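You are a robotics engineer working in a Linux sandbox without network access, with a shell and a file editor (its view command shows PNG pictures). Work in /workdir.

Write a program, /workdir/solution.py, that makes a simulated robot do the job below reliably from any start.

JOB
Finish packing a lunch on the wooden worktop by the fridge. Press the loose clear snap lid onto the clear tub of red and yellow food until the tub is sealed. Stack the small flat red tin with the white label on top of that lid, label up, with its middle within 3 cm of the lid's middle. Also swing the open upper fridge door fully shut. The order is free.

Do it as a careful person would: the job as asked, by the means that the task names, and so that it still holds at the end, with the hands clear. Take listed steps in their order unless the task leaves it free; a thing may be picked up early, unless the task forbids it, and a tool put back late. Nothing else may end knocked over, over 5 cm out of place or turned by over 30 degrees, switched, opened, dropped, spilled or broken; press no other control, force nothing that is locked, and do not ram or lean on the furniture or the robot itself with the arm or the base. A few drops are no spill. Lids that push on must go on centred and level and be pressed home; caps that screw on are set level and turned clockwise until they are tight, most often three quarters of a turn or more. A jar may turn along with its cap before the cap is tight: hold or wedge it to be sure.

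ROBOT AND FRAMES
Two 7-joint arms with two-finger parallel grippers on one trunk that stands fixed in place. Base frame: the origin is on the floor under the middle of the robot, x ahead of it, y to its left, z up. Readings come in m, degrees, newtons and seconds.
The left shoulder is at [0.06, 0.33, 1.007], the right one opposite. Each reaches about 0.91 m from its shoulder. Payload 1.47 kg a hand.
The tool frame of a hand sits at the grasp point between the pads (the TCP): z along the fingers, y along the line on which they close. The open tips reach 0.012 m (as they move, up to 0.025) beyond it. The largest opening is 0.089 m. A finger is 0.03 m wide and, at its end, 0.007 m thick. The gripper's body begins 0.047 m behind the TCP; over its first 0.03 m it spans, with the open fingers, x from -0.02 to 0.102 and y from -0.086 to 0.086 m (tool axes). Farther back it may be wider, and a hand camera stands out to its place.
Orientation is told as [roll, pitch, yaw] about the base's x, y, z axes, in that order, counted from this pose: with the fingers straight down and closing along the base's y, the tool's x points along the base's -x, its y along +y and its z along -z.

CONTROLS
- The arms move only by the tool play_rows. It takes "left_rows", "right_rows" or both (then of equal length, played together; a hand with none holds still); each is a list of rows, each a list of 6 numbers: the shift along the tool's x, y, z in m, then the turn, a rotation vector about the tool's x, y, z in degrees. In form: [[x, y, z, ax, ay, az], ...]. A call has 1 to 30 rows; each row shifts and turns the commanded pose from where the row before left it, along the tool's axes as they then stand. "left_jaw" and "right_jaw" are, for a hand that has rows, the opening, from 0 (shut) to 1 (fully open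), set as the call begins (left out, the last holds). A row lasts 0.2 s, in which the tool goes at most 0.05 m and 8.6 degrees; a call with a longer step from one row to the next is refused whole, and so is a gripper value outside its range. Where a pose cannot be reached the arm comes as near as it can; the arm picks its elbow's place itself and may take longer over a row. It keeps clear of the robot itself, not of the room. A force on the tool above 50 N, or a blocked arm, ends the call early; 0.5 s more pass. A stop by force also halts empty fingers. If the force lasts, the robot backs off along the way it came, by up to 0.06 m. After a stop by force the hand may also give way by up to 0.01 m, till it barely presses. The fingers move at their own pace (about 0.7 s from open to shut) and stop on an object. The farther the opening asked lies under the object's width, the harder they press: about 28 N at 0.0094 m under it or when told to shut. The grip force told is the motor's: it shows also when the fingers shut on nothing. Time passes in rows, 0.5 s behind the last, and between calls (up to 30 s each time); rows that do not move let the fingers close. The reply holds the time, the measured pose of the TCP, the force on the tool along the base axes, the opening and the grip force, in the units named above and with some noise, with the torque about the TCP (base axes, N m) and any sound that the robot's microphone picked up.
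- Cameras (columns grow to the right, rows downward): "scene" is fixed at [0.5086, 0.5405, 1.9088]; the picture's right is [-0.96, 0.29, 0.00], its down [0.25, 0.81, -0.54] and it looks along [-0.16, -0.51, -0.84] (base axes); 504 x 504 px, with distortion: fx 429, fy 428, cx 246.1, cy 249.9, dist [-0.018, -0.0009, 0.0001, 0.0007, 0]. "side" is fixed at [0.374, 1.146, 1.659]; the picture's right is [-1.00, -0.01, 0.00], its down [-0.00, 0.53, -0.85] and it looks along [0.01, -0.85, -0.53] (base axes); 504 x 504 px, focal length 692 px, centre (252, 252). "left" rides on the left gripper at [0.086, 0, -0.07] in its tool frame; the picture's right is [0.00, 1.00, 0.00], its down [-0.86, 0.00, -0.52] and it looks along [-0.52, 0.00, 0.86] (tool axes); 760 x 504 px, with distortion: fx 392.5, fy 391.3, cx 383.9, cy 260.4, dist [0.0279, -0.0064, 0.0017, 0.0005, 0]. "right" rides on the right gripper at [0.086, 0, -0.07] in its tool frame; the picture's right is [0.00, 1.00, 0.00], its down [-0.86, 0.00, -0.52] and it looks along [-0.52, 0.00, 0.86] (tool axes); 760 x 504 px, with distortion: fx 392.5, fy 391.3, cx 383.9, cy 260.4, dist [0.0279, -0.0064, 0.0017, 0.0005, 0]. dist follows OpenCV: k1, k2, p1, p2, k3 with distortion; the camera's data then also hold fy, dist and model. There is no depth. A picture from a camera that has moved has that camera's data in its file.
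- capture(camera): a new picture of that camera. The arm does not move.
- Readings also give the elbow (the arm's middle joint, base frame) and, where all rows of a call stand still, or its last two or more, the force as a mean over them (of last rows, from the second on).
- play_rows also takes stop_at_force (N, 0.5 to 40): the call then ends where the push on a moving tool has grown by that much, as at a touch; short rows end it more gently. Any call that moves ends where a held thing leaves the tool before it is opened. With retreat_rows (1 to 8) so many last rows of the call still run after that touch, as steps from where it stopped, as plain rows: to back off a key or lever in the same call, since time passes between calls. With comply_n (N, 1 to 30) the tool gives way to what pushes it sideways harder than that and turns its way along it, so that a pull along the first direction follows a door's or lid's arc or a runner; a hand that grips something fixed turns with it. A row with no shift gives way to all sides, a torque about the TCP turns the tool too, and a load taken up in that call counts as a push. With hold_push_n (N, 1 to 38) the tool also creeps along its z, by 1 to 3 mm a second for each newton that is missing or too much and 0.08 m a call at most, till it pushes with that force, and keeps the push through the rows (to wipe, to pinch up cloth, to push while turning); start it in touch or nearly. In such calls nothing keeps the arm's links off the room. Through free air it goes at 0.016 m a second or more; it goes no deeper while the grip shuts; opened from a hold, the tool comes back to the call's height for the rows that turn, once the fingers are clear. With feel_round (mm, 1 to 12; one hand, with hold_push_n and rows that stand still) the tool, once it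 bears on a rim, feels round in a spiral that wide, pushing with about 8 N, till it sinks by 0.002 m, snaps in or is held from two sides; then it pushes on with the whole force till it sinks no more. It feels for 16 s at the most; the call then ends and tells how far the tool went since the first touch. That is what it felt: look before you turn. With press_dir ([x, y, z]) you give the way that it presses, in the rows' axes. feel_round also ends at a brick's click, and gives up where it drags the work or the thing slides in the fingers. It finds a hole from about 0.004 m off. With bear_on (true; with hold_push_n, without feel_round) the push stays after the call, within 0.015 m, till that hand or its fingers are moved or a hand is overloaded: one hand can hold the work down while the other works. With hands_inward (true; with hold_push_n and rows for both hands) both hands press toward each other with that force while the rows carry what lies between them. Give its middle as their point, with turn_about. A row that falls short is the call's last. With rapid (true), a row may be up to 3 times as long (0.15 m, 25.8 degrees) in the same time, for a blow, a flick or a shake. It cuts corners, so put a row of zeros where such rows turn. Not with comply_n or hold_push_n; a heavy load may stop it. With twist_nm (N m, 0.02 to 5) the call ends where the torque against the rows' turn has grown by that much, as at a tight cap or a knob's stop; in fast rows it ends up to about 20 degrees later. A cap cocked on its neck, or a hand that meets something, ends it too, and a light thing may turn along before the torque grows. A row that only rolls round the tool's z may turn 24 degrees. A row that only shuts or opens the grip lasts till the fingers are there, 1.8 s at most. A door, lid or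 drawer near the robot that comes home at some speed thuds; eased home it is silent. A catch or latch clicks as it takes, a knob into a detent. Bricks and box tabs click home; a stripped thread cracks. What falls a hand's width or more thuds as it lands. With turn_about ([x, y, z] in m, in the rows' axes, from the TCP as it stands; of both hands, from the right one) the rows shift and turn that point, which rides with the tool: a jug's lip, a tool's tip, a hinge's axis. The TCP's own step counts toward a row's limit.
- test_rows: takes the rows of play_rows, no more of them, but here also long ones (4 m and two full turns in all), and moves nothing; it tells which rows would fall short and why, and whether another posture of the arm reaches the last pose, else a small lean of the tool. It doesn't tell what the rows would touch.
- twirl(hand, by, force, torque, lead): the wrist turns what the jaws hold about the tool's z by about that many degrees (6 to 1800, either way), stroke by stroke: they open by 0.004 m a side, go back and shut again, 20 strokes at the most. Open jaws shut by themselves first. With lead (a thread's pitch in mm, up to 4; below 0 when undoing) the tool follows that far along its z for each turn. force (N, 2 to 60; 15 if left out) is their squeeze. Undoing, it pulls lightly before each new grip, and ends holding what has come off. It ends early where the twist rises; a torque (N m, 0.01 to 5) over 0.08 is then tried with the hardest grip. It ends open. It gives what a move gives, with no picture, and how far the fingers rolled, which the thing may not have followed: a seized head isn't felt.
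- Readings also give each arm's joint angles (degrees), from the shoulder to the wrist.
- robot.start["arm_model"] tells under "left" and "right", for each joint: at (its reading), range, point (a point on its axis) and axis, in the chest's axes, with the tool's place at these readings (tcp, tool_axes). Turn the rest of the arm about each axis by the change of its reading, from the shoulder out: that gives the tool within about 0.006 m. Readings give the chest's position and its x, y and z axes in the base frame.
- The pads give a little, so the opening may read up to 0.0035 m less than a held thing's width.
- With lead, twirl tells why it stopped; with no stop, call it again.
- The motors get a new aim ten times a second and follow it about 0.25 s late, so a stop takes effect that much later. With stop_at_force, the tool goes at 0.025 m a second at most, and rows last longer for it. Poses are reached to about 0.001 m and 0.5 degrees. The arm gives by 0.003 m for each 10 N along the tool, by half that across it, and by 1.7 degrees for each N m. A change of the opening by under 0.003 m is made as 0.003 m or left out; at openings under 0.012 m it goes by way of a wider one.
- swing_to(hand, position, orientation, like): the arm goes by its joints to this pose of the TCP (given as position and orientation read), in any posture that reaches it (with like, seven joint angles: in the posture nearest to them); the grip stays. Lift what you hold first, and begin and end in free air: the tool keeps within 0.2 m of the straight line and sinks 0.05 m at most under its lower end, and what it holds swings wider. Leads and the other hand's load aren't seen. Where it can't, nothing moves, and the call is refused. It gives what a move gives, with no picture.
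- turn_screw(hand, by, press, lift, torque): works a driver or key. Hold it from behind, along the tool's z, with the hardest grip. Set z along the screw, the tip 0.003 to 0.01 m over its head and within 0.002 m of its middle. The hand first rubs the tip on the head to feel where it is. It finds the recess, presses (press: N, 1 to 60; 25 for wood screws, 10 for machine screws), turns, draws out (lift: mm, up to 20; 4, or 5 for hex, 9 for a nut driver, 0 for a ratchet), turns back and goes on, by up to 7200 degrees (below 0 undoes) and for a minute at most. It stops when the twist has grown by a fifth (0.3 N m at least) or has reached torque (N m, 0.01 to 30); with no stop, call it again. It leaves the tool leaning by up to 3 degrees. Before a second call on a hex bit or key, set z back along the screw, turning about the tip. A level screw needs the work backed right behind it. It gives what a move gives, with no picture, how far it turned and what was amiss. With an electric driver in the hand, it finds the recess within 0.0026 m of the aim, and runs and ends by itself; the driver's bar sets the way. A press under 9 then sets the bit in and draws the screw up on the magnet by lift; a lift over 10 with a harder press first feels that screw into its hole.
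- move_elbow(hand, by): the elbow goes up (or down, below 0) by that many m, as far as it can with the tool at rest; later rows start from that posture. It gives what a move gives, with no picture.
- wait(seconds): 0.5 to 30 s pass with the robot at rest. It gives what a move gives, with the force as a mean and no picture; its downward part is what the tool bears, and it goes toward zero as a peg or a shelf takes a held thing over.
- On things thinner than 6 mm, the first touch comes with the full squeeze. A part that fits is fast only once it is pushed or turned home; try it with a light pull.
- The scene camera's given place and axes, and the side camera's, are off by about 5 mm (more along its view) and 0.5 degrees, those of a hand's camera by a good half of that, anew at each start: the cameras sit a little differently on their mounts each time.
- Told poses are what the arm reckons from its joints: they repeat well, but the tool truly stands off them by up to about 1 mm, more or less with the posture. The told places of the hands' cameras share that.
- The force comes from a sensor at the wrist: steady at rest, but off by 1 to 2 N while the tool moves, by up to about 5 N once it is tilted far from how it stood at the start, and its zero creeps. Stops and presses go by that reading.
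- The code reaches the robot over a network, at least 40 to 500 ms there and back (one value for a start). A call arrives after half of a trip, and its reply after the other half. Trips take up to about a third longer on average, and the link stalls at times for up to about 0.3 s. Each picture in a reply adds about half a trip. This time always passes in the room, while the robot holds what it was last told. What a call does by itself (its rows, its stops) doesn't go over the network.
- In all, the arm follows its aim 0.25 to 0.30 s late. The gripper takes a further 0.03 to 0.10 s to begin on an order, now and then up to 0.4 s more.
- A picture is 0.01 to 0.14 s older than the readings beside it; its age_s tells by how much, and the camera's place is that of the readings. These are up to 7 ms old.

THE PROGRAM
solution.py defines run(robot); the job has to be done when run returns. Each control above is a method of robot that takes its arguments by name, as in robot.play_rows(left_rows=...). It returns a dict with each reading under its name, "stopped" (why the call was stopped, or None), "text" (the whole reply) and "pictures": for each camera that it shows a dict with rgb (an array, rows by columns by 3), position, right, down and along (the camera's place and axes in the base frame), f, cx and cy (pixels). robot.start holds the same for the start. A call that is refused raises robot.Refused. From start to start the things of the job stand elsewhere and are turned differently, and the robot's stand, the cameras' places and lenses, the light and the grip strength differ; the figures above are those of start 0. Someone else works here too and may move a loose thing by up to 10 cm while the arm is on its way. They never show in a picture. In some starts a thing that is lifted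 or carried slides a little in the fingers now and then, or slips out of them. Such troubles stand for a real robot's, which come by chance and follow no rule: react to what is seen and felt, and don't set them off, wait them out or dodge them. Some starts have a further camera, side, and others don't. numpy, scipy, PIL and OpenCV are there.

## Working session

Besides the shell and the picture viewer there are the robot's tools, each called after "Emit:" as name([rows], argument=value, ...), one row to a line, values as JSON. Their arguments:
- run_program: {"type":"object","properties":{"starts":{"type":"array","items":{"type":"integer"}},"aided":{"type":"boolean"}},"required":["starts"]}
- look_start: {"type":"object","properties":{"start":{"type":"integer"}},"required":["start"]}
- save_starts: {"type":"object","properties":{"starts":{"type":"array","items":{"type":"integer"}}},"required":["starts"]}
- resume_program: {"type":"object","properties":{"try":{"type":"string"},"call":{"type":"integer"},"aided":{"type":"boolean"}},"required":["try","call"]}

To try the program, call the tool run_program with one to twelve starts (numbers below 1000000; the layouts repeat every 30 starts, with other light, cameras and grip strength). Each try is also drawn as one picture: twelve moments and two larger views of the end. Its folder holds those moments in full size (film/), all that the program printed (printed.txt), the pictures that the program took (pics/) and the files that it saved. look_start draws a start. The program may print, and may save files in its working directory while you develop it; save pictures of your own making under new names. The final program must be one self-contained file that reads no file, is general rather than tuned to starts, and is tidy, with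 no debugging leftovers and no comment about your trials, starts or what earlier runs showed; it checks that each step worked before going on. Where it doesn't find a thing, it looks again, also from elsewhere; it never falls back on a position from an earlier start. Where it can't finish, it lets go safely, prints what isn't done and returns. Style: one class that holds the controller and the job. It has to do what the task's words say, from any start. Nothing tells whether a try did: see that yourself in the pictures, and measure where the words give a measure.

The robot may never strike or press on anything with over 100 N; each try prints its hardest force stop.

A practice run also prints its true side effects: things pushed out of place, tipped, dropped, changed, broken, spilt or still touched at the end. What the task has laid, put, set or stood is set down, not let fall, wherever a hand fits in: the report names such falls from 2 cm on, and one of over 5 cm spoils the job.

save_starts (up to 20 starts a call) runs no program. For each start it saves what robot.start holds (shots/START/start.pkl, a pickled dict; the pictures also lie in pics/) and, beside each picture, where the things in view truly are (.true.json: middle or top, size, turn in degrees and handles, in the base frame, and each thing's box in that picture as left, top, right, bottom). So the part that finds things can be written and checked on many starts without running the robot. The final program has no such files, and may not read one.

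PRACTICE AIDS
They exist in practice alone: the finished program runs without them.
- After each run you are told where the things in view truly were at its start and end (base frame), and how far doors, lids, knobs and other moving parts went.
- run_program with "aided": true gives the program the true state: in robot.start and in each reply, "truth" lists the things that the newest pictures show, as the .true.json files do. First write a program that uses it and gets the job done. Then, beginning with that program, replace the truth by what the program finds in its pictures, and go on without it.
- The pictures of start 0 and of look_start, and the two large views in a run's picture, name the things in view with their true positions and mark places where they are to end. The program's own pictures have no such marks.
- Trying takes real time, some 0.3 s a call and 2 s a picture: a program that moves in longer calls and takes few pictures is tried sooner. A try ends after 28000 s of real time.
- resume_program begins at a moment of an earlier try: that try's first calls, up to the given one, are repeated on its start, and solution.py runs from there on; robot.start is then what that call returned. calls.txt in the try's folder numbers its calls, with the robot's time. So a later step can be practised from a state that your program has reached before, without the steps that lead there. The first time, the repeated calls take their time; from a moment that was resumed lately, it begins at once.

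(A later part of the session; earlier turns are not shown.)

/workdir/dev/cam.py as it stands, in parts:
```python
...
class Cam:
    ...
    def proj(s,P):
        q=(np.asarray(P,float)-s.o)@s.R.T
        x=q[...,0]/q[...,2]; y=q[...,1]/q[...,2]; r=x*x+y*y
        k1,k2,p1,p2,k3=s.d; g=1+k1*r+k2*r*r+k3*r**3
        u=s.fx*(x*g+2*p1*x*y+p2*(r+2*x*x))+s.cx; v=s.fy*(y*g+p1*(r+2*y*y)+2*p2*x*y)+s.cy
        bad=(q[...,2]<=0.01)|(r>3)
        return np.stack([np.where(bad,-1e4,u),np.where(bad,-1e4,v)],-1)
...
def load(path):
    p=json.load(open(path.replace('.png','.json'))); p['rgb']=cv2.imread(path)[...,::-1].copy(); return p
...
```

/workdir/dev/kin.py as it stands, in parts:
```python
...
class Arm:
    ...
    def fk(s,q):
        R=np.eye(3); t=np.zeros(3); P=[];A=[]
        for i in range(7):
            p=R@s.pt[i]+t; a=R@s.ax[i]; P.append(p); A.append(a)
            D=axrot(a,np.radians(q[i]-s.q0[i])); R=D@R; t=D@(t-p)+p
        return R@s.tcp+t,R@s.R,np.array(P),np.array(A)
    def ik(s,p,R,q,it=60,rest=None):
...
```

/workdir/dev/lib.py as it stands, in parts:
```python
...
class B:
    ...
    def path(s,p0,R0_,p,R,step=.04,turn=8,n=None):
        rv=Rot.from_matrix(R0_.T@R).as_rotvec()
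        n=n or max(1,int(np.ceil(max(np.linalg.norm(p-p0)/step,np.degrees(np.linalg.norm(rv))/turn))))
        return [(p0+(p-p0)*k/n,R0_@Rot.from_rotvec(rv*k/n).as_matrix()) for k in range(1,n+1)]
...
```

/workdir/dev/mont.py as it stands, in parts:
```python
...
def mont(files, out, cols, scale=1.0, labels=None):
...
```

Emit:
resume_program(try="009_start0", call=27, aided=true)

```text
start 0: the program ran to its end; ended at 57 s after 13 calls; force stops 0; side effects: none; picture: runs/012_start0/film.png
truly, at the start (base frame, m): fridge door middle [0.669, -0.622, 1.262], turned to 35.0 degrees (shut 0.0, open 112.0); food tub middle [0.486, 0.165, 0.927], turned -132.0 degrees; tea tin middle [0.55, 0.073, 0.913], turned 70.0 degrees; lid middle [0.332, 0.332, 0.905], turned 45.0 degrees; caddy lid middle [0.732, 0.152, 0.968], turned 45.0 degrees; bin bag roll middle [0.605, 0.293, 0.922], turned 135.0 degrees
truly, at the end (base frame, m): fridge door middle [0.755, -0.471, 1.262], turned to 0.0 degrees (shut 0.0, open 112.0); food tub middle [0.486, 0.165, 0.927], turned -132.0 degrees; tea tin middle [0.55, 0.073, 0.913], turned 70.0 degrees; lid middle [0.342, 0.381, 0.905], turned 49.0 degrees; bin bag roll middle [0.605, 0.293, 0.922], turned 135.0 degrees; contact grill dial middle [0.705, 0.624, 0.934], turned to 0.0 degrees (shut 0.0, open 160.0)
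truly, parts that move: fridge door turns from 0 (shut) to 112 (open) degrees: 35 at the start, 0 to 35 on the way, 0 at the end; utensil unit middle drawer slides from 0 (shut) to 384 (open) mm: 0 at the start, 0 to 0 on the way, 0 at the end; contact grill dial turns from 0 (shut) to 160 (open) degrees: 0 at the start, 0 to 0 on the way, 0 at the end
 t 38.6 left p [0.3326 0.3319 1.0003] uv 0.4699 -0.0005 o [-0.1, 0.0, 135.2] F [0.0, -0.1, 0.0] T [0.02, -0.01, 0.0] op 0.0801 0.0 q [2.9, -41.4, -2.6, 146.5, -1.8, 74.9, -43.3] el [-0.0939, 0.3399, 1.2609]   {}
 t 39.7 left p [0.332  0.3323 0.9401] uv 0.4697 0.0002 o [0.0, -0.2, 135.1] F [0.0, -0.2, 0.0] T [0.03, 0.0, 0.01] op 0.0801 0.1 q [2.9, -39.5, -3.0, 155.3, -2.3, 64.3, -43.3] el [-0.085, 0.34, 1.267]   {}
 t 42.4 left p [0.3324 0.3323 0.9253] uv 0.4700 -0.0001 o [-0.1, -0.1, 135.0] F [-0.3, 0.4, 1.5] T [-0.04, 0.04, -0.02] op 0.0801 0.2 q [3.0, -38.5, -3.1, 157.2, -2.4, 61.3, -43.3] el [-0.081, 0.3399, 1.2688] STOP stopped in row 10 (left hand): the force on the tool changed by as much as was asked; the commanded pose now lies on the row's line, as far along as the tool got {}
drag t 45.0 left p [0.3458 0.3884 0.9252] uv 0.5192 0.0301 o [0.0, 0.0, 135.0] F [-0.7, -1.3, 4.1] T [-0.01, -0.02, 0.02] op 0.0804 0.9 q [-1.1, -34.1, -9.8, 154.2, -6.4, 59.6, -51.0] el [-0.0609, 0.3372, 1.279]   {}
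   TEXT ['stops so far: 1, the hardest at 53 N']
   TRUE lid [0.341, 0.374, 0.905] 45.0 0 [0.9, 0.91] None {}
drag t 47.9 left p [0.3457 0.3889 0.9252] uv 0.5194 0.0305 o [0.0, 0.0, 179.8] F [0.1, -0.3, 3.9] T [0.04, 0.0, -0.1] op 0.0804 0.8 q [-10.2, -33.6, -1.3, 154.3, -0.8, 59.3, -11.0] el [-0.057, 0.3099, 1.28]   {}
   TEXT ['stops so far: 1, the hardest at 53 N']
   TRUE lid [0.341, 0.374, 0.905] 47.0 0 [0.9, 0.909] None {}
drag t 51.3 left p [0.3675 0.4105 0.9245] uv 0.5501 0.0304 o [0.0, 0.2, -135.0] F [0.8, 0.4, 5.5] T [0.03, 0.01, -0.1] op 0.0809 1.7 q [-20.2, -27.7, 5.4, 150.3, 2.8, 57.1, 28.0] el [-0.0221, 0.294, 1.291]   {}
   TEXT ['stops so far: 1, the hardest at 53 N']
   TRUE lid [0.354, 0.38, 0.905] 55.0 0 [0.9, 0.909] None {}
drag t 55.0 left p [0.3463 0.3894 0.9253] uv 0.5202 0.0305 o [0.0, 0.0, 135.0] F [0.2, -0.3, 3.5] T [0.02, -0.03, -0.02] op 0.0801 1.1 q [-1.0, -33.9, -10.1, 154.1, -6.5, 59.6, -51.2] el [-0.0611, 0.337, 1.2788]   {}
   TEXT ['stops so far: 1, the hardest at 53 N']
   TRUE lid [0.342, 0.381, 0.905] 49.0 0 [0.9, 0.909] None {}
 t 56.4 left p [0.3464 0.3895 1.024 ] uv 0.5204 0.0305 o [-0.1, 0.0, 135.1] F [-0.1, -0.1, 0.0] T [0.01, -0.02, 0.0] op 0.0795 0.2 q [-0.5, -37.7, -8.6, 140.1, -5.4, 77.2, -51.0] el [-0.0778, 0.3369, 1.2709]   {}
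   TRUE lid [0.342, 0.381, 0.905] 49.0 0 [0.9, 0.909] None {}
```

```bash
cd /workdir; cat > dev/body.py <<'E'
import numpy as np
def spheres(arm,q,opening=0.0):
    p,R,P,A=arm.fk(q); S=[]
    def cap(a,b,r0,r1,n):
        for t in np.linspace(0,1,n): S.append(np.r_[a+(b-a)*t,r0+(r1-r0)*t])
    s=arm.sgn
    cap(P[0]-[0,0,.25],P[0],.065,.065,4)
    cap(P[1]+s[1]*A[1]*.07,P[1]+.5*(P[2]-P[1]),.065,.06,3)
    cap(P[1]+.7*(P[2]-P[1]),P[3],.06,.06,2)
    f=A[4]*np.sign(A[4]@(P[4]-P[3]))
    cap(P[3]+s[3]*A[3]*.06,P[4]-f*.25+s[3]*A[3]*.02,.058,.058,3)
    cap(P[4]-f*.21,P[4]-f*.16,.052,.05,2)
    cap(P[4]-f*.10+s[5]*A[5]*.03,P[4]+s[5]*A[5]*.06,.042,.048,3)
    z=R[:,2]
    cap(P[4],p-z*.247,.048,.052,2)
    cap(p-z*.2,p-z*.12,.042,.042,3)
    for l in [(0,.025,-.085,.033),(0,-.025,-.085,.033),(.086,0,-.075,.022),(.055,0,-.10,.014),(-.05,.0,-.115,.025),(-.05,.03,-.115,.022),(-.05,-.03,-.115,.022)]:
        S.append(np.r_[p+R@np.array(l[:3]),l[3]])
    for k in (-1,1):
        for l in [(0,k*(opening/2+.018),-.05,.024),(0,k*(opening/2+.008),-.022,.018)]: S.append(np.r_[p+R@np.array(l[:3]),l[3]])
    return np.array(S)
E
cat > dev/ov.py <<'E'
import sys; sys.path.insert(0,'dev')
from cam import *; from kin import *; from body import *; from mont import mont
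d=pickle.load(open('shots/0/start.pkl','rb'))
arms={h:Arm(d,h) for h in ('left','right')}
arms['left'].sgn={1:1,3:-1,5:1}; arms['right'].sgn={1:1,3:-1,5:1}
sg=eval(sys.argv[1])
for h in arms: arms[h].sgn=sg[h]
ims=[]
def ov(f,qs,sc=1.7):
    c=Cam(load(f)); im=cv2.resize(c.rgb[...,::-1],None,fx=sc,fy=sc,interpolation=cv2.INTER_CUBIC)
    for h,(q,o) in qs.items():
        for s in spheres(arms[h],q,o):
            dep=(s[:3]-c.o)@c.R[2]
            if dep<.05: continue
            u=c.proj(s[:3])*sc
            cv2.circle(im,(int(u[0]),int(u[1])),int(s[3]/dep*c.fx*sc),(0,0,255) if h=='left' else (255,0,0),1)
    ims.append(im)
q0={h:(d[h+'_joint angles'],.089) for h in arms}
ov('shots/0/pics/000_scene.png',q0); ov('shots/0/pics/000_side.png',q0)
ov('runs/010_start0/pics/055_side.png',{'left':([-12.9, -23.9, 0.2, 135.6, 0.2, 67.8, 32.3],.045),'right':([-47.3, -40.0, 103.5, 96.1, 37.9, 57.2, 94.7],0)})
ov('runs/007_start0/pics/013_left.png',{'right':([-53.7, -41.3, -0.1, 138.4, -0.1, 82.9, 126.2],.089)},1.15)
mont(ims,'v/a.png',2)
E
python3 dev/ov.py "{'left':{1:1,3:-1,5:1},'right':{1:1,3:-1,5:1}}"
```

```text
(no output)
```

View /workdir/v/a.png

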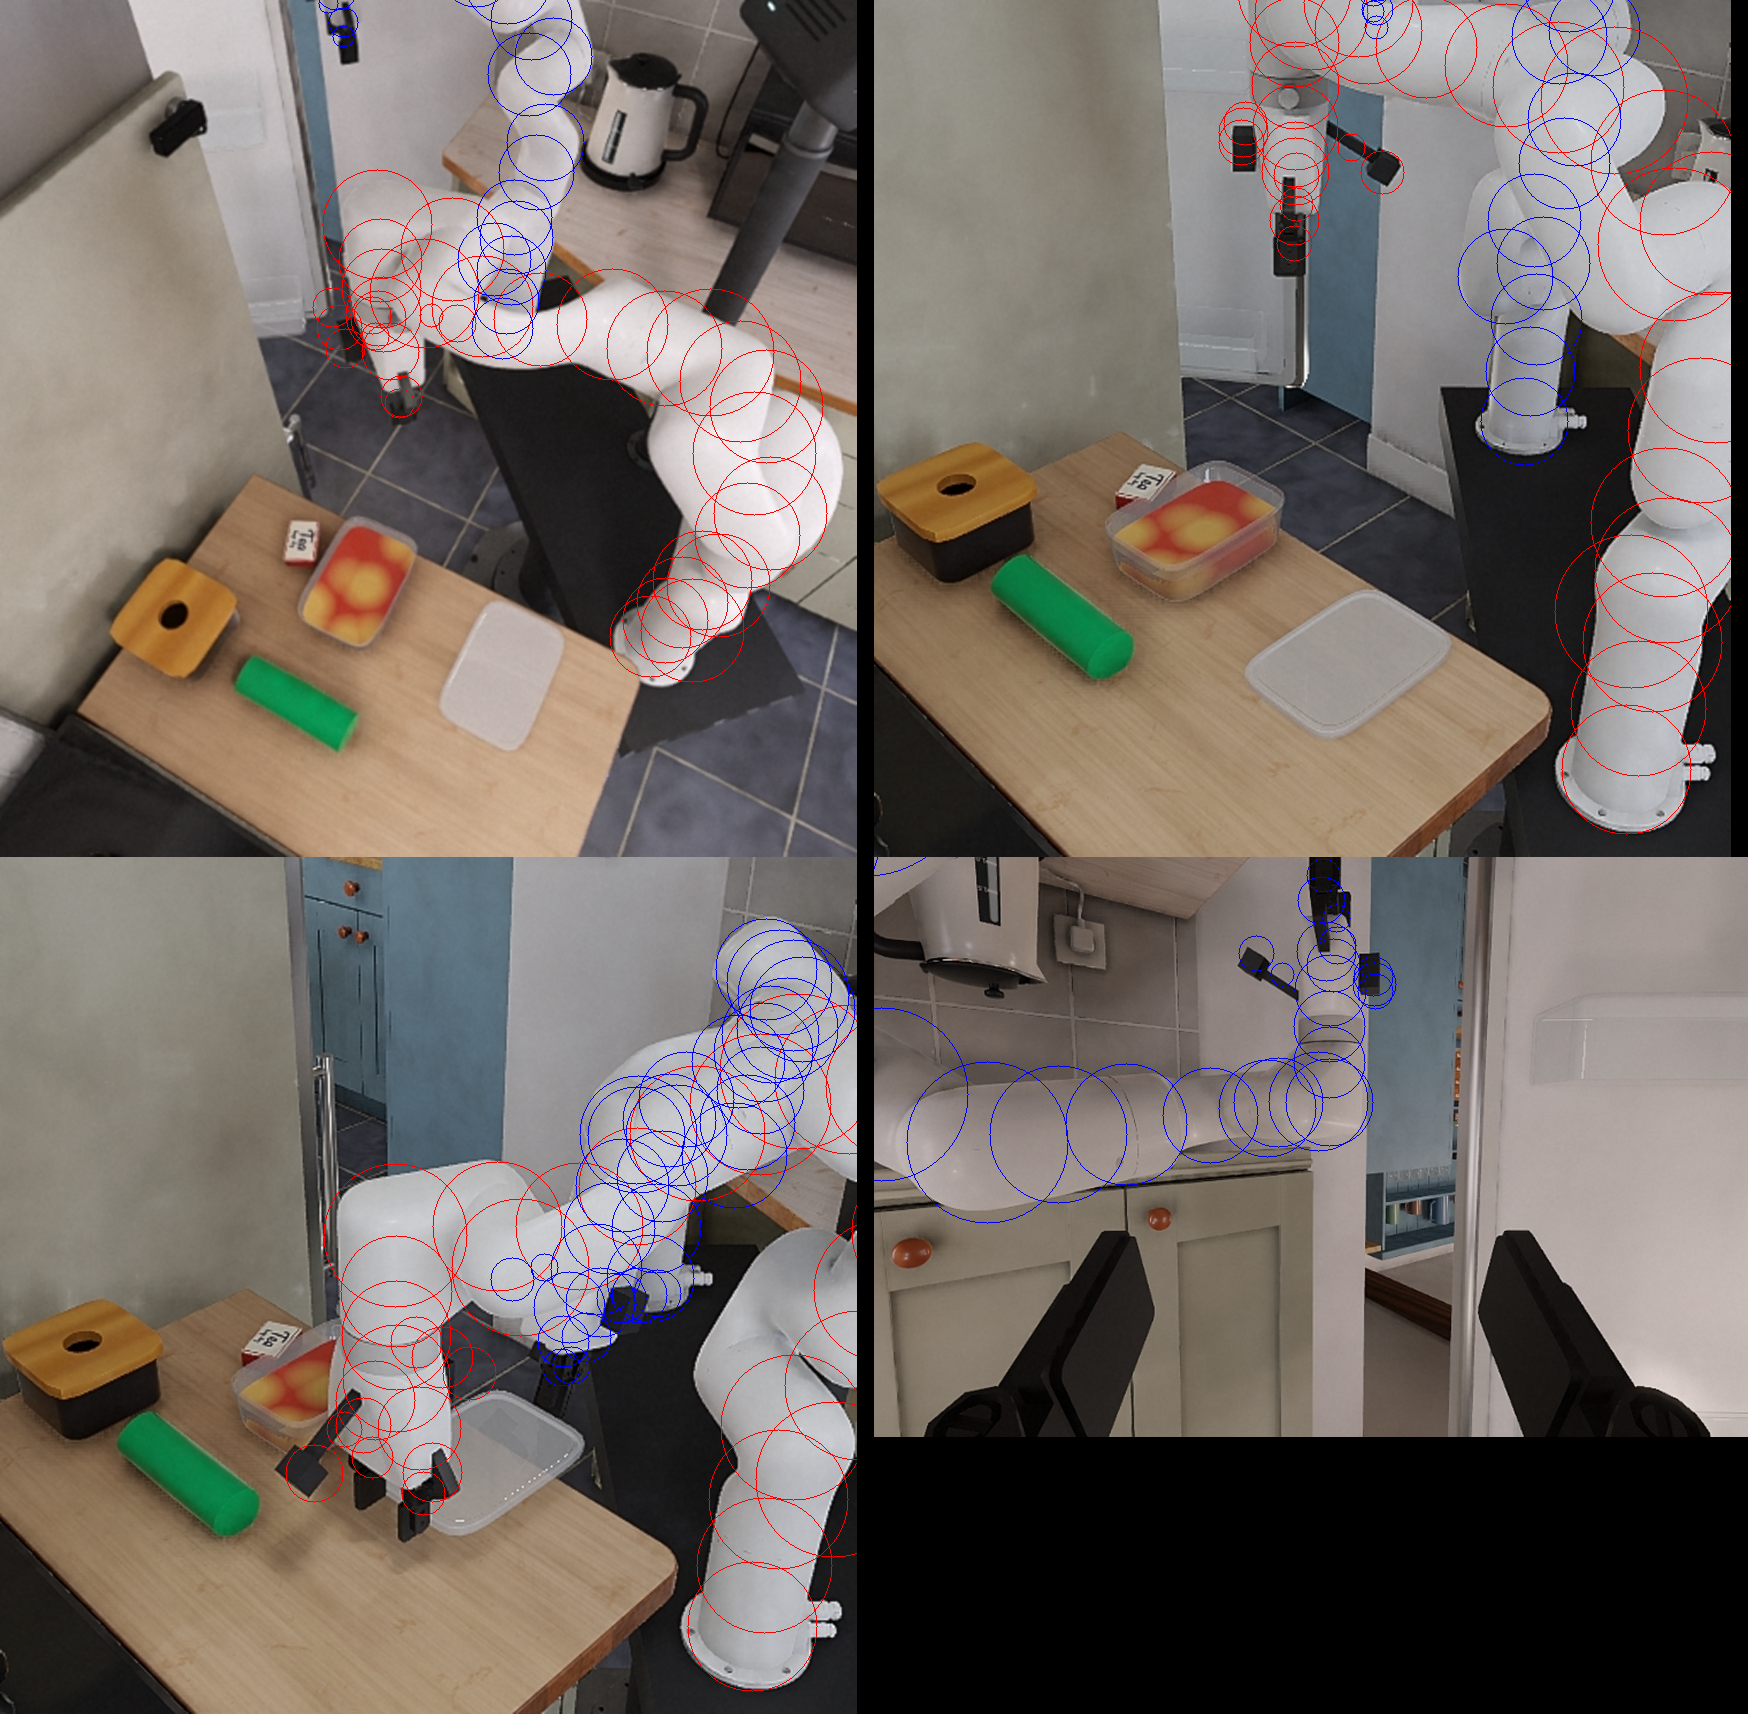

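```bash
cd /workdir; cat > dev/chk.py <<'E'
import sys,re; sys.path.insert(0,'dev')
from cam import *; from kin import *; from lib import *
np.set_printoptions(precision=1,suppress=True,linewidth=170)
d=pickle.load(open('shots/0/start.pkl','rb'))
arms={h:Arm(d,h) for h in ('left','right')}
b=B.__new__(B)
for run in ['009','010','011']:
    last={}
    for l in open(f'runs/{run}_start0/printed.txt'):
        m=re.search(r'(left|right) p .* q (\[.*?\]) el',l)
        if not m: continue
        h=m[1]; q=np.array(eval(m[2])); a=arms[h]
        if h in last and np.abs(q-last[h]).max()>3:
            p0,Ra=a.fk(last[h])[:2]; p1,Rb=a.fk(q)[:2]; qq=last[h]
            for p,R in b.path(p0,Ra,p1,Rb,.01,2): qq,e=a.ik(p,R,qq)
            print(run,h,'moved',q-last[h],'err',qq-q)
        last[h]=q
E
python3 dev/chk.py
```

```text
009 right moved [  0.3  10.   -5.9  -5.   20.6  -2.4 -18.5] err [-0.5 -0.   0.5  0.   0.  -0.  -0. ]
009 right moved [-2.5 10.6 -1.7 -1.3 27.7  4.  -8.7] err [-0.5 -0.   0.5  0.  -0.1 -0.1  0. ]
009 right moved [  3.9 -12.2   2.2  14.7  -1.5  -6.7   2.8] err [-0.4  0.   0.4  0.   0.   0.  -0. ]
009 right moved [  4.3 -13.3   5.7  14.6   1.4  -8.3   5.6] err [-0.6  0.   0.5 -0.   0.1  0.1 -0.1]
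009 right moved [ 4.5 -7.6  8.5  7.2  2.8 -8.6  8.3] err [-0.6 -0.   0.5 -0.   0.2  0.2 -0.1]
009 right moved [ 4.2 -0.5  8.5  1.2  3.8 -8.9  7. ] err [-0.5 -0.1  0.4 -0.   0.2  0.2 -0.1]
009 right moved [-0.4  1.5  5.6 -1.4  1.2 -3.9  2.8] err [ 1.7  0.2 -1.3  0.1 -0.6 -0.5  0.3]
009 right moved [ -2.9  -5.9 -11.7   4.8  -2.8  10.6  -7.7] err [-0.6 -0.1  0.4 -0.   0.2  0.2 -0.1]
009 right moved [ -8.2 -11.9   3.8 -10.5 -30.3  23.7  19. ] err [ 0.4  0.  -0.2  0.  -0.1 -0.1  0.2]
009 right moved [ 11.5 -20.9  14.5  10.2  15.5   5.3   9.4] err [-0. -0. -0.  0. -0.  0. -0.]
010 left moved [-29.2   4.6   2.2  12.7   0.4 -17.1  88. ] err [-0.1 -0.   0.1  0.   0.   0.  -0. ]
010 right moved [ -9.6   1.7  17.4   4.4  -1.  -15.    0.6] err [ 1.7 -6.8 -5.8 -0.9  8.4  4.8 -4.4]
010 left moved [  0.2   3.8  -0.5   9.5   0.5 -13.5  -0.8] err [-0.1 -0.   0.1  0.   0.   0.  -0. ]
010 right moved [-1.8 -0.3  4.2  2.1  0.  -4.1  0. ] err [ 0.6 -1.5 -1.4 -0.2  2.   1.  -1.1]
010 left moved [ 0.  -3.  -0.1 -6.7  0.   9.7  0.2] err [-0.1 -0.   0.1  0.   0.   0.  -0. ]
010 right moved [ 1.3  2.5 -4.7 -4.8 -3.8  7.   1.7] err [-0.1  0.3  0.3  0.1 -0.4 -0.2  0.2]
010 left moved [  4.1  12.4   7.2 -11.    1.4  -1.4  10.5] err [-0.1 -0.   0.1  0.   0.  -0.  -0. ]
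010 right moved [  2.1   6.6  -6.7  11.4  -1.2  -5.  -10.2] err [-0.   0.3  0.2  0.1 -0.4 -0.2  0.3]
011 right moved [ 4.4  0.  -4.1  2.1  0.  -0.5  0.4] err [ 0.   0.2  0.   0.  -0.3 -0.1  0.2]
011 right moved [ 32.  -16.5 -39.8   5.8   2.9  20.9  -3.6] err [-0.9 -0.6  0.4 -0.1  0.7  0.5 -0.5]
011 right moved [  8.5 -20.2 -28.8  11.1  -7.5  19.4 -12.7] err [-0.1 -0.   0.   0.   0.1  0.  -0. ]
011 left moved [ 0.2 -1.3 -0.1 -8.4  0.4  9.8 -0.3] err [-0.2 -0.   0.2  0.  -0.  -0.   0. ]
011 left moved [  5.7  -9.5   5.2  16.2   2.5  -7.  -80.1] err [-0.6 -0.   0.6 -0.   0.   0.  -0. ]
011 left moved [  0.2  -0.8  -0.5 -18.7   0.1  19.8  -0.1] err [-0.3 -0.   0.3  0.   0.  -0.  -0. ]
```

```bash
cd /workdir; ls; ls dev; cat dev/kin.py; cat dev/lib.py; cat dev/body.py; cat dev/cam.py
```

```text
dev
pics
runs
shots
solution.py
start0
v
body.py
cam.py
chk.py
e1.py
e2.py
e3.py
e4.py
e5.py
e6.py
e7.py
kin.py
lib.py
mont.py
ov.py
summ.py
import numpy as np
from scipy.spatial.transform import Rotation as Rot
def axrot(a,t):
    K=np.array([[0,-a[2],a[1]],[a[2],0,-a[0]],[-a[1],a[0],0]]); return np.eye(3)+np.sin(t)*K+(1-np.cos(t))*K@K
class Arm:
    def __init__(s,start,h):
        m=start['arm_model'][h]; c=np.array(start['chest position']); A=np.array(start['chest axes']).T
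        s.q0=np.array(m['at']); s.lim=np.array(m['range']); s.pt=np.array(m['point'])@A.T+c; s.ax=np.array(m['axis'])@A.T
        s.ax/=np.linalg.norm(s.ax,axis=1)[:,None]
        s.tcp=A@np.array(m['tcp'])+c; s.R=A@np.array(m['tool_axes']).T
    def fk(s,q):
        R=np.eye(3); t=np.zeros(3); P=[];A=[]
        for i in range(7):
            p=R@s.pt[i]+t; a=R@s.ax[i]; P.append(p); A.append(a)
            D=axrot(a,np.radians(q[i]-s.q0[i])); R=D@R; t=D@(t-p)+p
        return R@s.tcp+t,R@s.R,np.array(P),np.array(A)
    def ik(s,p,R,q,it=60,rest=None):
        q=np.array(q,float)
        for k in range(it):
            pp,RR,P,A=s.fk(q)
            e=np.r_[p-pp,0.3*Rot.from_matrix(R@RR.T).as_rotvec()]
            if np.linalg.norm(e)<2e-4: break
            J=np.r_[np.cross(A,pp-P).T,0.3*A.T]
            Ji=J.T@np.linalg.inv(J@J.T+1e-4*np.eye(6))
            dq=np.degrees(Ji@e)
            if rest is not None: dq+=0.2*(np.eye(7)-Ji@J)@(rest-q)
            dq*=min(1,15/np.abs(dq).max())
            q=np.clip(q+dq,s.lim[:,0],s.lim[:,1])
        return q,np.linalg.norm(e)
import numpy as np, cv2, pickle, time
from scipy.spatial.transform import Rotation as Rot
R0=np.diag([-1.,1,-1])
U=np.array([1,1,0])/2**.5; V=np.array([-1,1,0])/2**.5; Z=np.array([0,0,1.])
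def rpy2R(o): return Rot.from_euler('xyz',o,degrees=True).as_matrix()@R0
def R2rpy(R): return Rot.from_matrix(R@R0.T).as_euler('xyz',degrees=True)
def unit(a): a=np.asarray(a,float); return a/np.linalg.norm(a)
def hd(a): return np.array([np.cos(np.radians(a)),np.sin(np.radians(a)),0])
def frame(z,x):
    z=unit(z); x=unit(np.asarray(x,float)-np.dot(x,z)*z); return np.c_[x,np.cross(z,x),z]
def uv(u,v,z): return u*U+v*V+z*Z
class B:
    def __init__(s,robot): s.r=robot; s.s=robot.start; s.truth={t['name']:t for t in s.s.get('truth',[])}
    def up(s,o,tag=''):
        s.s=o
        for t in o.get('truth',[]) or []: s.truth[t['name']]=t
        return o
    def pose(s,h): return np.array(s.s[h+'_position']),rpy2R(s.s[h+'_orientation'])
    def show(s,h,tag=''):
        o=s.s; p=np.array(o[h+'_position'])
        print(tag,'t',o['t'],h,'p',p,'uv %.4f %.4f'%(p@U,p@V),'o',o[h+'_orientation'],'F',o[h+'_contact_force'],'T',o[h+'_wrist_torque'],'op',o[h+'_opening'],o[h+'_grasp_force'],'q',o[h+'_joint angles'],'el',o[h+'_elbow'],'STOP' if o['stopped'] else '',o['stopped'] or '',{k:v for k,v in o.items() if 'sound' in k or 'hear' in k})
    def path(s,p0,R0_,p,R,step=.04,turn=8,n=None):
        rv=Rot.from_matrix(R0_.T@R).as_rotvec()
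        n=n or max(1,int(np.ceil(max(np.linalg.norm(p-p0)/step,np.degrees(np.linalg.norm(rv))/turn))))
        return [(p0+(p-p0)*k/n,R0_@Rot.from_rotvec(rv*k/n).as_matrix()) for k in range(1,n+1)]
    def rows(s,p0,R0_,poses):
        out=[]
        for p,R in poses:
            out.append([float(x) for x in np.r_[R0_.T@(p-p0),Rot.from_matrix(R0_.T@R).as_rotvec(degrees=True)]]); p0,R0_=p,R
        return out
    def go(s,h,p=None,R=None,jaw=None,step=.04,turn=8,tag='',**kw):
        p0,Ra=s.pose(h); p=p0 if p is None else np.asarray(p,float); R=Ra if R is None else R
        rows=s.rows(p0,Ra,s.path(p0,Ra,p,R,step,turn))
        for i in range(0,len(rows),30):
            a={h+'_rows':rows[i:i+30]}
            if jaw is not None: a[h+'_jaw']=jaw
            s.up(s.r.play_rows(**a,**kw))
            if s.s['stopped']: break
        s.show(h,tag); return s.s
    def swing(s,h,p,R,like=None,tag=''):
        kw={} if like is None else {'like':[float(x) for x in like]}
        s.up(s.r.swing_to(hand=h,position=[float(x) for x in p],orientation=[float(x) for x in R2rpy(R)],**kw)); s.show(h,tag)
    def cap(s,c):
        o=s.r.capture(camera=c)
        for t in o.get('truth',[]) or []: s.truth[t['name']]=t
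        return o['pictures'][c]
    def both(s,poses,tag='',**kw):
        a={}
        for h in poses:
            p0,Ra=s.pose(h); a[h+'_rows']=s.rows(p0,Ra,poses[h])
        s.up(s.r.play_rows(**a,**kw))
        for h in poses: s.show(h,tag)
        return s.s
    def tr(s,*names):
        for n in names:
            t=s.truth.get(n); 
            if t: print('   TRUE',n,t.get('centre'),t.get('yaw'),t.get('tilt'),t.get('foot_top_z'),t.get('now'),{k:v for k,v in t.items() if k not in ('name','centre','yaw','tilt','foot_top_z','now','size','box','handles','moves','axis','pivot','shut_open')})
    def extra(s):
        ls=[l for l in s.s['text'].split('\n') if not l.startswith(('left_','right_','chest','t:','left joints','right joints'))]
        if ls: print('   TEXT',ls)
import numpy as np
def spheres(arm,q,opening=0.0):
    p,R,P,A=arm.fk(q); S=[]
    def cap(a,b,r0,r1,n):
        for t in np.linspace(0,1,n): S.append(np.r_[a+(b-a)*t,r0+(r1-r0)*t])
    s=arm.sgn
    cap(P[0]-[0,0,.25],P[0],.065,.065,4)
    cap(P[1]+s[1]*A[1]*.07,P[1]+.5*(P[2]-P[1]),.065,.06,3)
    cap(P[1]+.7*(P[2]-P[1]),P[3],.06,.06,2)
    f=A[4]*np.sign(A[4]@(P[4]-P[3]))
    cap(P[3]+s[3]*A[3]*.06,P[4]-f*.25+s[3]*A[3]*.02,.058,.058,3)
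    cap(P[4]-f*.21,P[4]-f*.16,.052,.05,2)
    cap(P[4]-f*.10+s[5]*A[5]*.03,P[4]+s[5]*A[5]*.06,.042,.048,3)
    z=R[:,2]
    cap(P[4],p-z*.247,.048,.052,2)
    cap(p-z*.2,p-z*.12,.042,.042,3)
    for l in [(0,.025,-.085,.033),(0,-.025,-.085,.033),(.086,0,-.075,.022),(.055,0,-.10,.014),(-.05,.0,-.115,.025),(-.05,.03,-.115,.022),(-.05,-.03,-.115,.022)]:
        S.append(np.r_[p+R@np.array(l[:3]),l[3]])
    for k in (-1,1):
        for l in [(0,k*(opening/2+.018),-.05,.024),(0,k*(opening/2+.008),-.022,.018)]: S.append(np.r_[p+R@np.array(l[:3]),l[3]])
    return np.array(S)
import numpy as np, cv2, pickle, json, glob
class Cam:
    def __init__(s,p):
        s.rgb=p.get('rgb'); s.o=np.array(p['position'],float)
        s.R=np.array([p['right'],p['down'],p['along']],float)
        s.fx=p['f']; s.fy=p.get('fy',p['f']); s.cx=p['cx']; s.cy=p['cy']; s.d=np.array(p.get('dist',[0]*5),float)
    def proj(s,P):
        q=(np.asarray(P,float)-s.o)@s.R.T
        x=q[...,0]/q[...,2]; y=q[...,1]/q[...,2]; r=x*x+y*y
        k1,k2,p1,p2,k3=s.d; g=1+k1*r+k2*r*r+k3*r**3
        u=s.fx*(x*g+2*p1*x*y+p2*(r+2*x*x))+s.cx; v=s.fy*(y*g+p1*(r+2*y*y)+2*p2*x*y)+s.cy
        bad=(q[...,2]<=0.01)|(r>3)
        return np.stack([np.where(bad,-1e4,u),np.where(bad,-1e4,v)],-1)
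    def ray(s,uv):
        uv=np.asarray(uv,float); K=np.array([[s.fx,0,s.cx],[0,s.fy,s.cy],[0,0,1]])
        n=cv2.undistortPoints(uv.reshape(-1,1,2),K,s.d).reshape(-1,2)
        return (np.c_[n,np.ones(len(n))]@s.R).reshape(uv.shape[:-1]+(3,))
    def hit(s,uv,z):
        d=s.ray(uv); return s.o+d*((z-s.o[2])/d[...,2])[...,None]
def load(path):
    p=json.load(open(path.replace('.png','.json'))); p['rgb']=cv2.imread(path)[...,::-1].copy(); return p
U=np.array([1,1,0])/2**.5; V=np.array([-1,1,0])/2**.5
def ortho(c,u0,u1,v0,v1,z,res):
    us=np.arange(u1,u0,-res); vs=np.arange(v1,v0,-res)
    P=us[:,None,None]*U+vs[None,:,None]*V+np.array([0,0,z])
    m=c.proj(P).astype(np.float32)
    return cv2.remap(c.rgb,m[...,0],m[...,1],cv2.INTER_CUBIC)[...,::-1].copy()
def truth(s):
    th={}
    for f in glob.glob(f'shots/{s}/pics/*.true.json'):
        for t in json.load(open(f))['things']: th[t['name']]=t
    return th
def tri(obs):
    A=np.zeros((3,3)); b=np.zeros(3); rs=[]
    for f,px in obs:
        c=Cam(load(f)); d=c.ray(np.array(px,float)); d/=np.linalg.norm(d); M=np.eye(3)-np.outer(d,d); A+=M; b+=M@c.o; rs.append((M,c.o))
    p=np.linalg.solve(A,b); return p,[float(np.linalg.norm(M@(p-o)).round(4)) for M,o in rs]
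```

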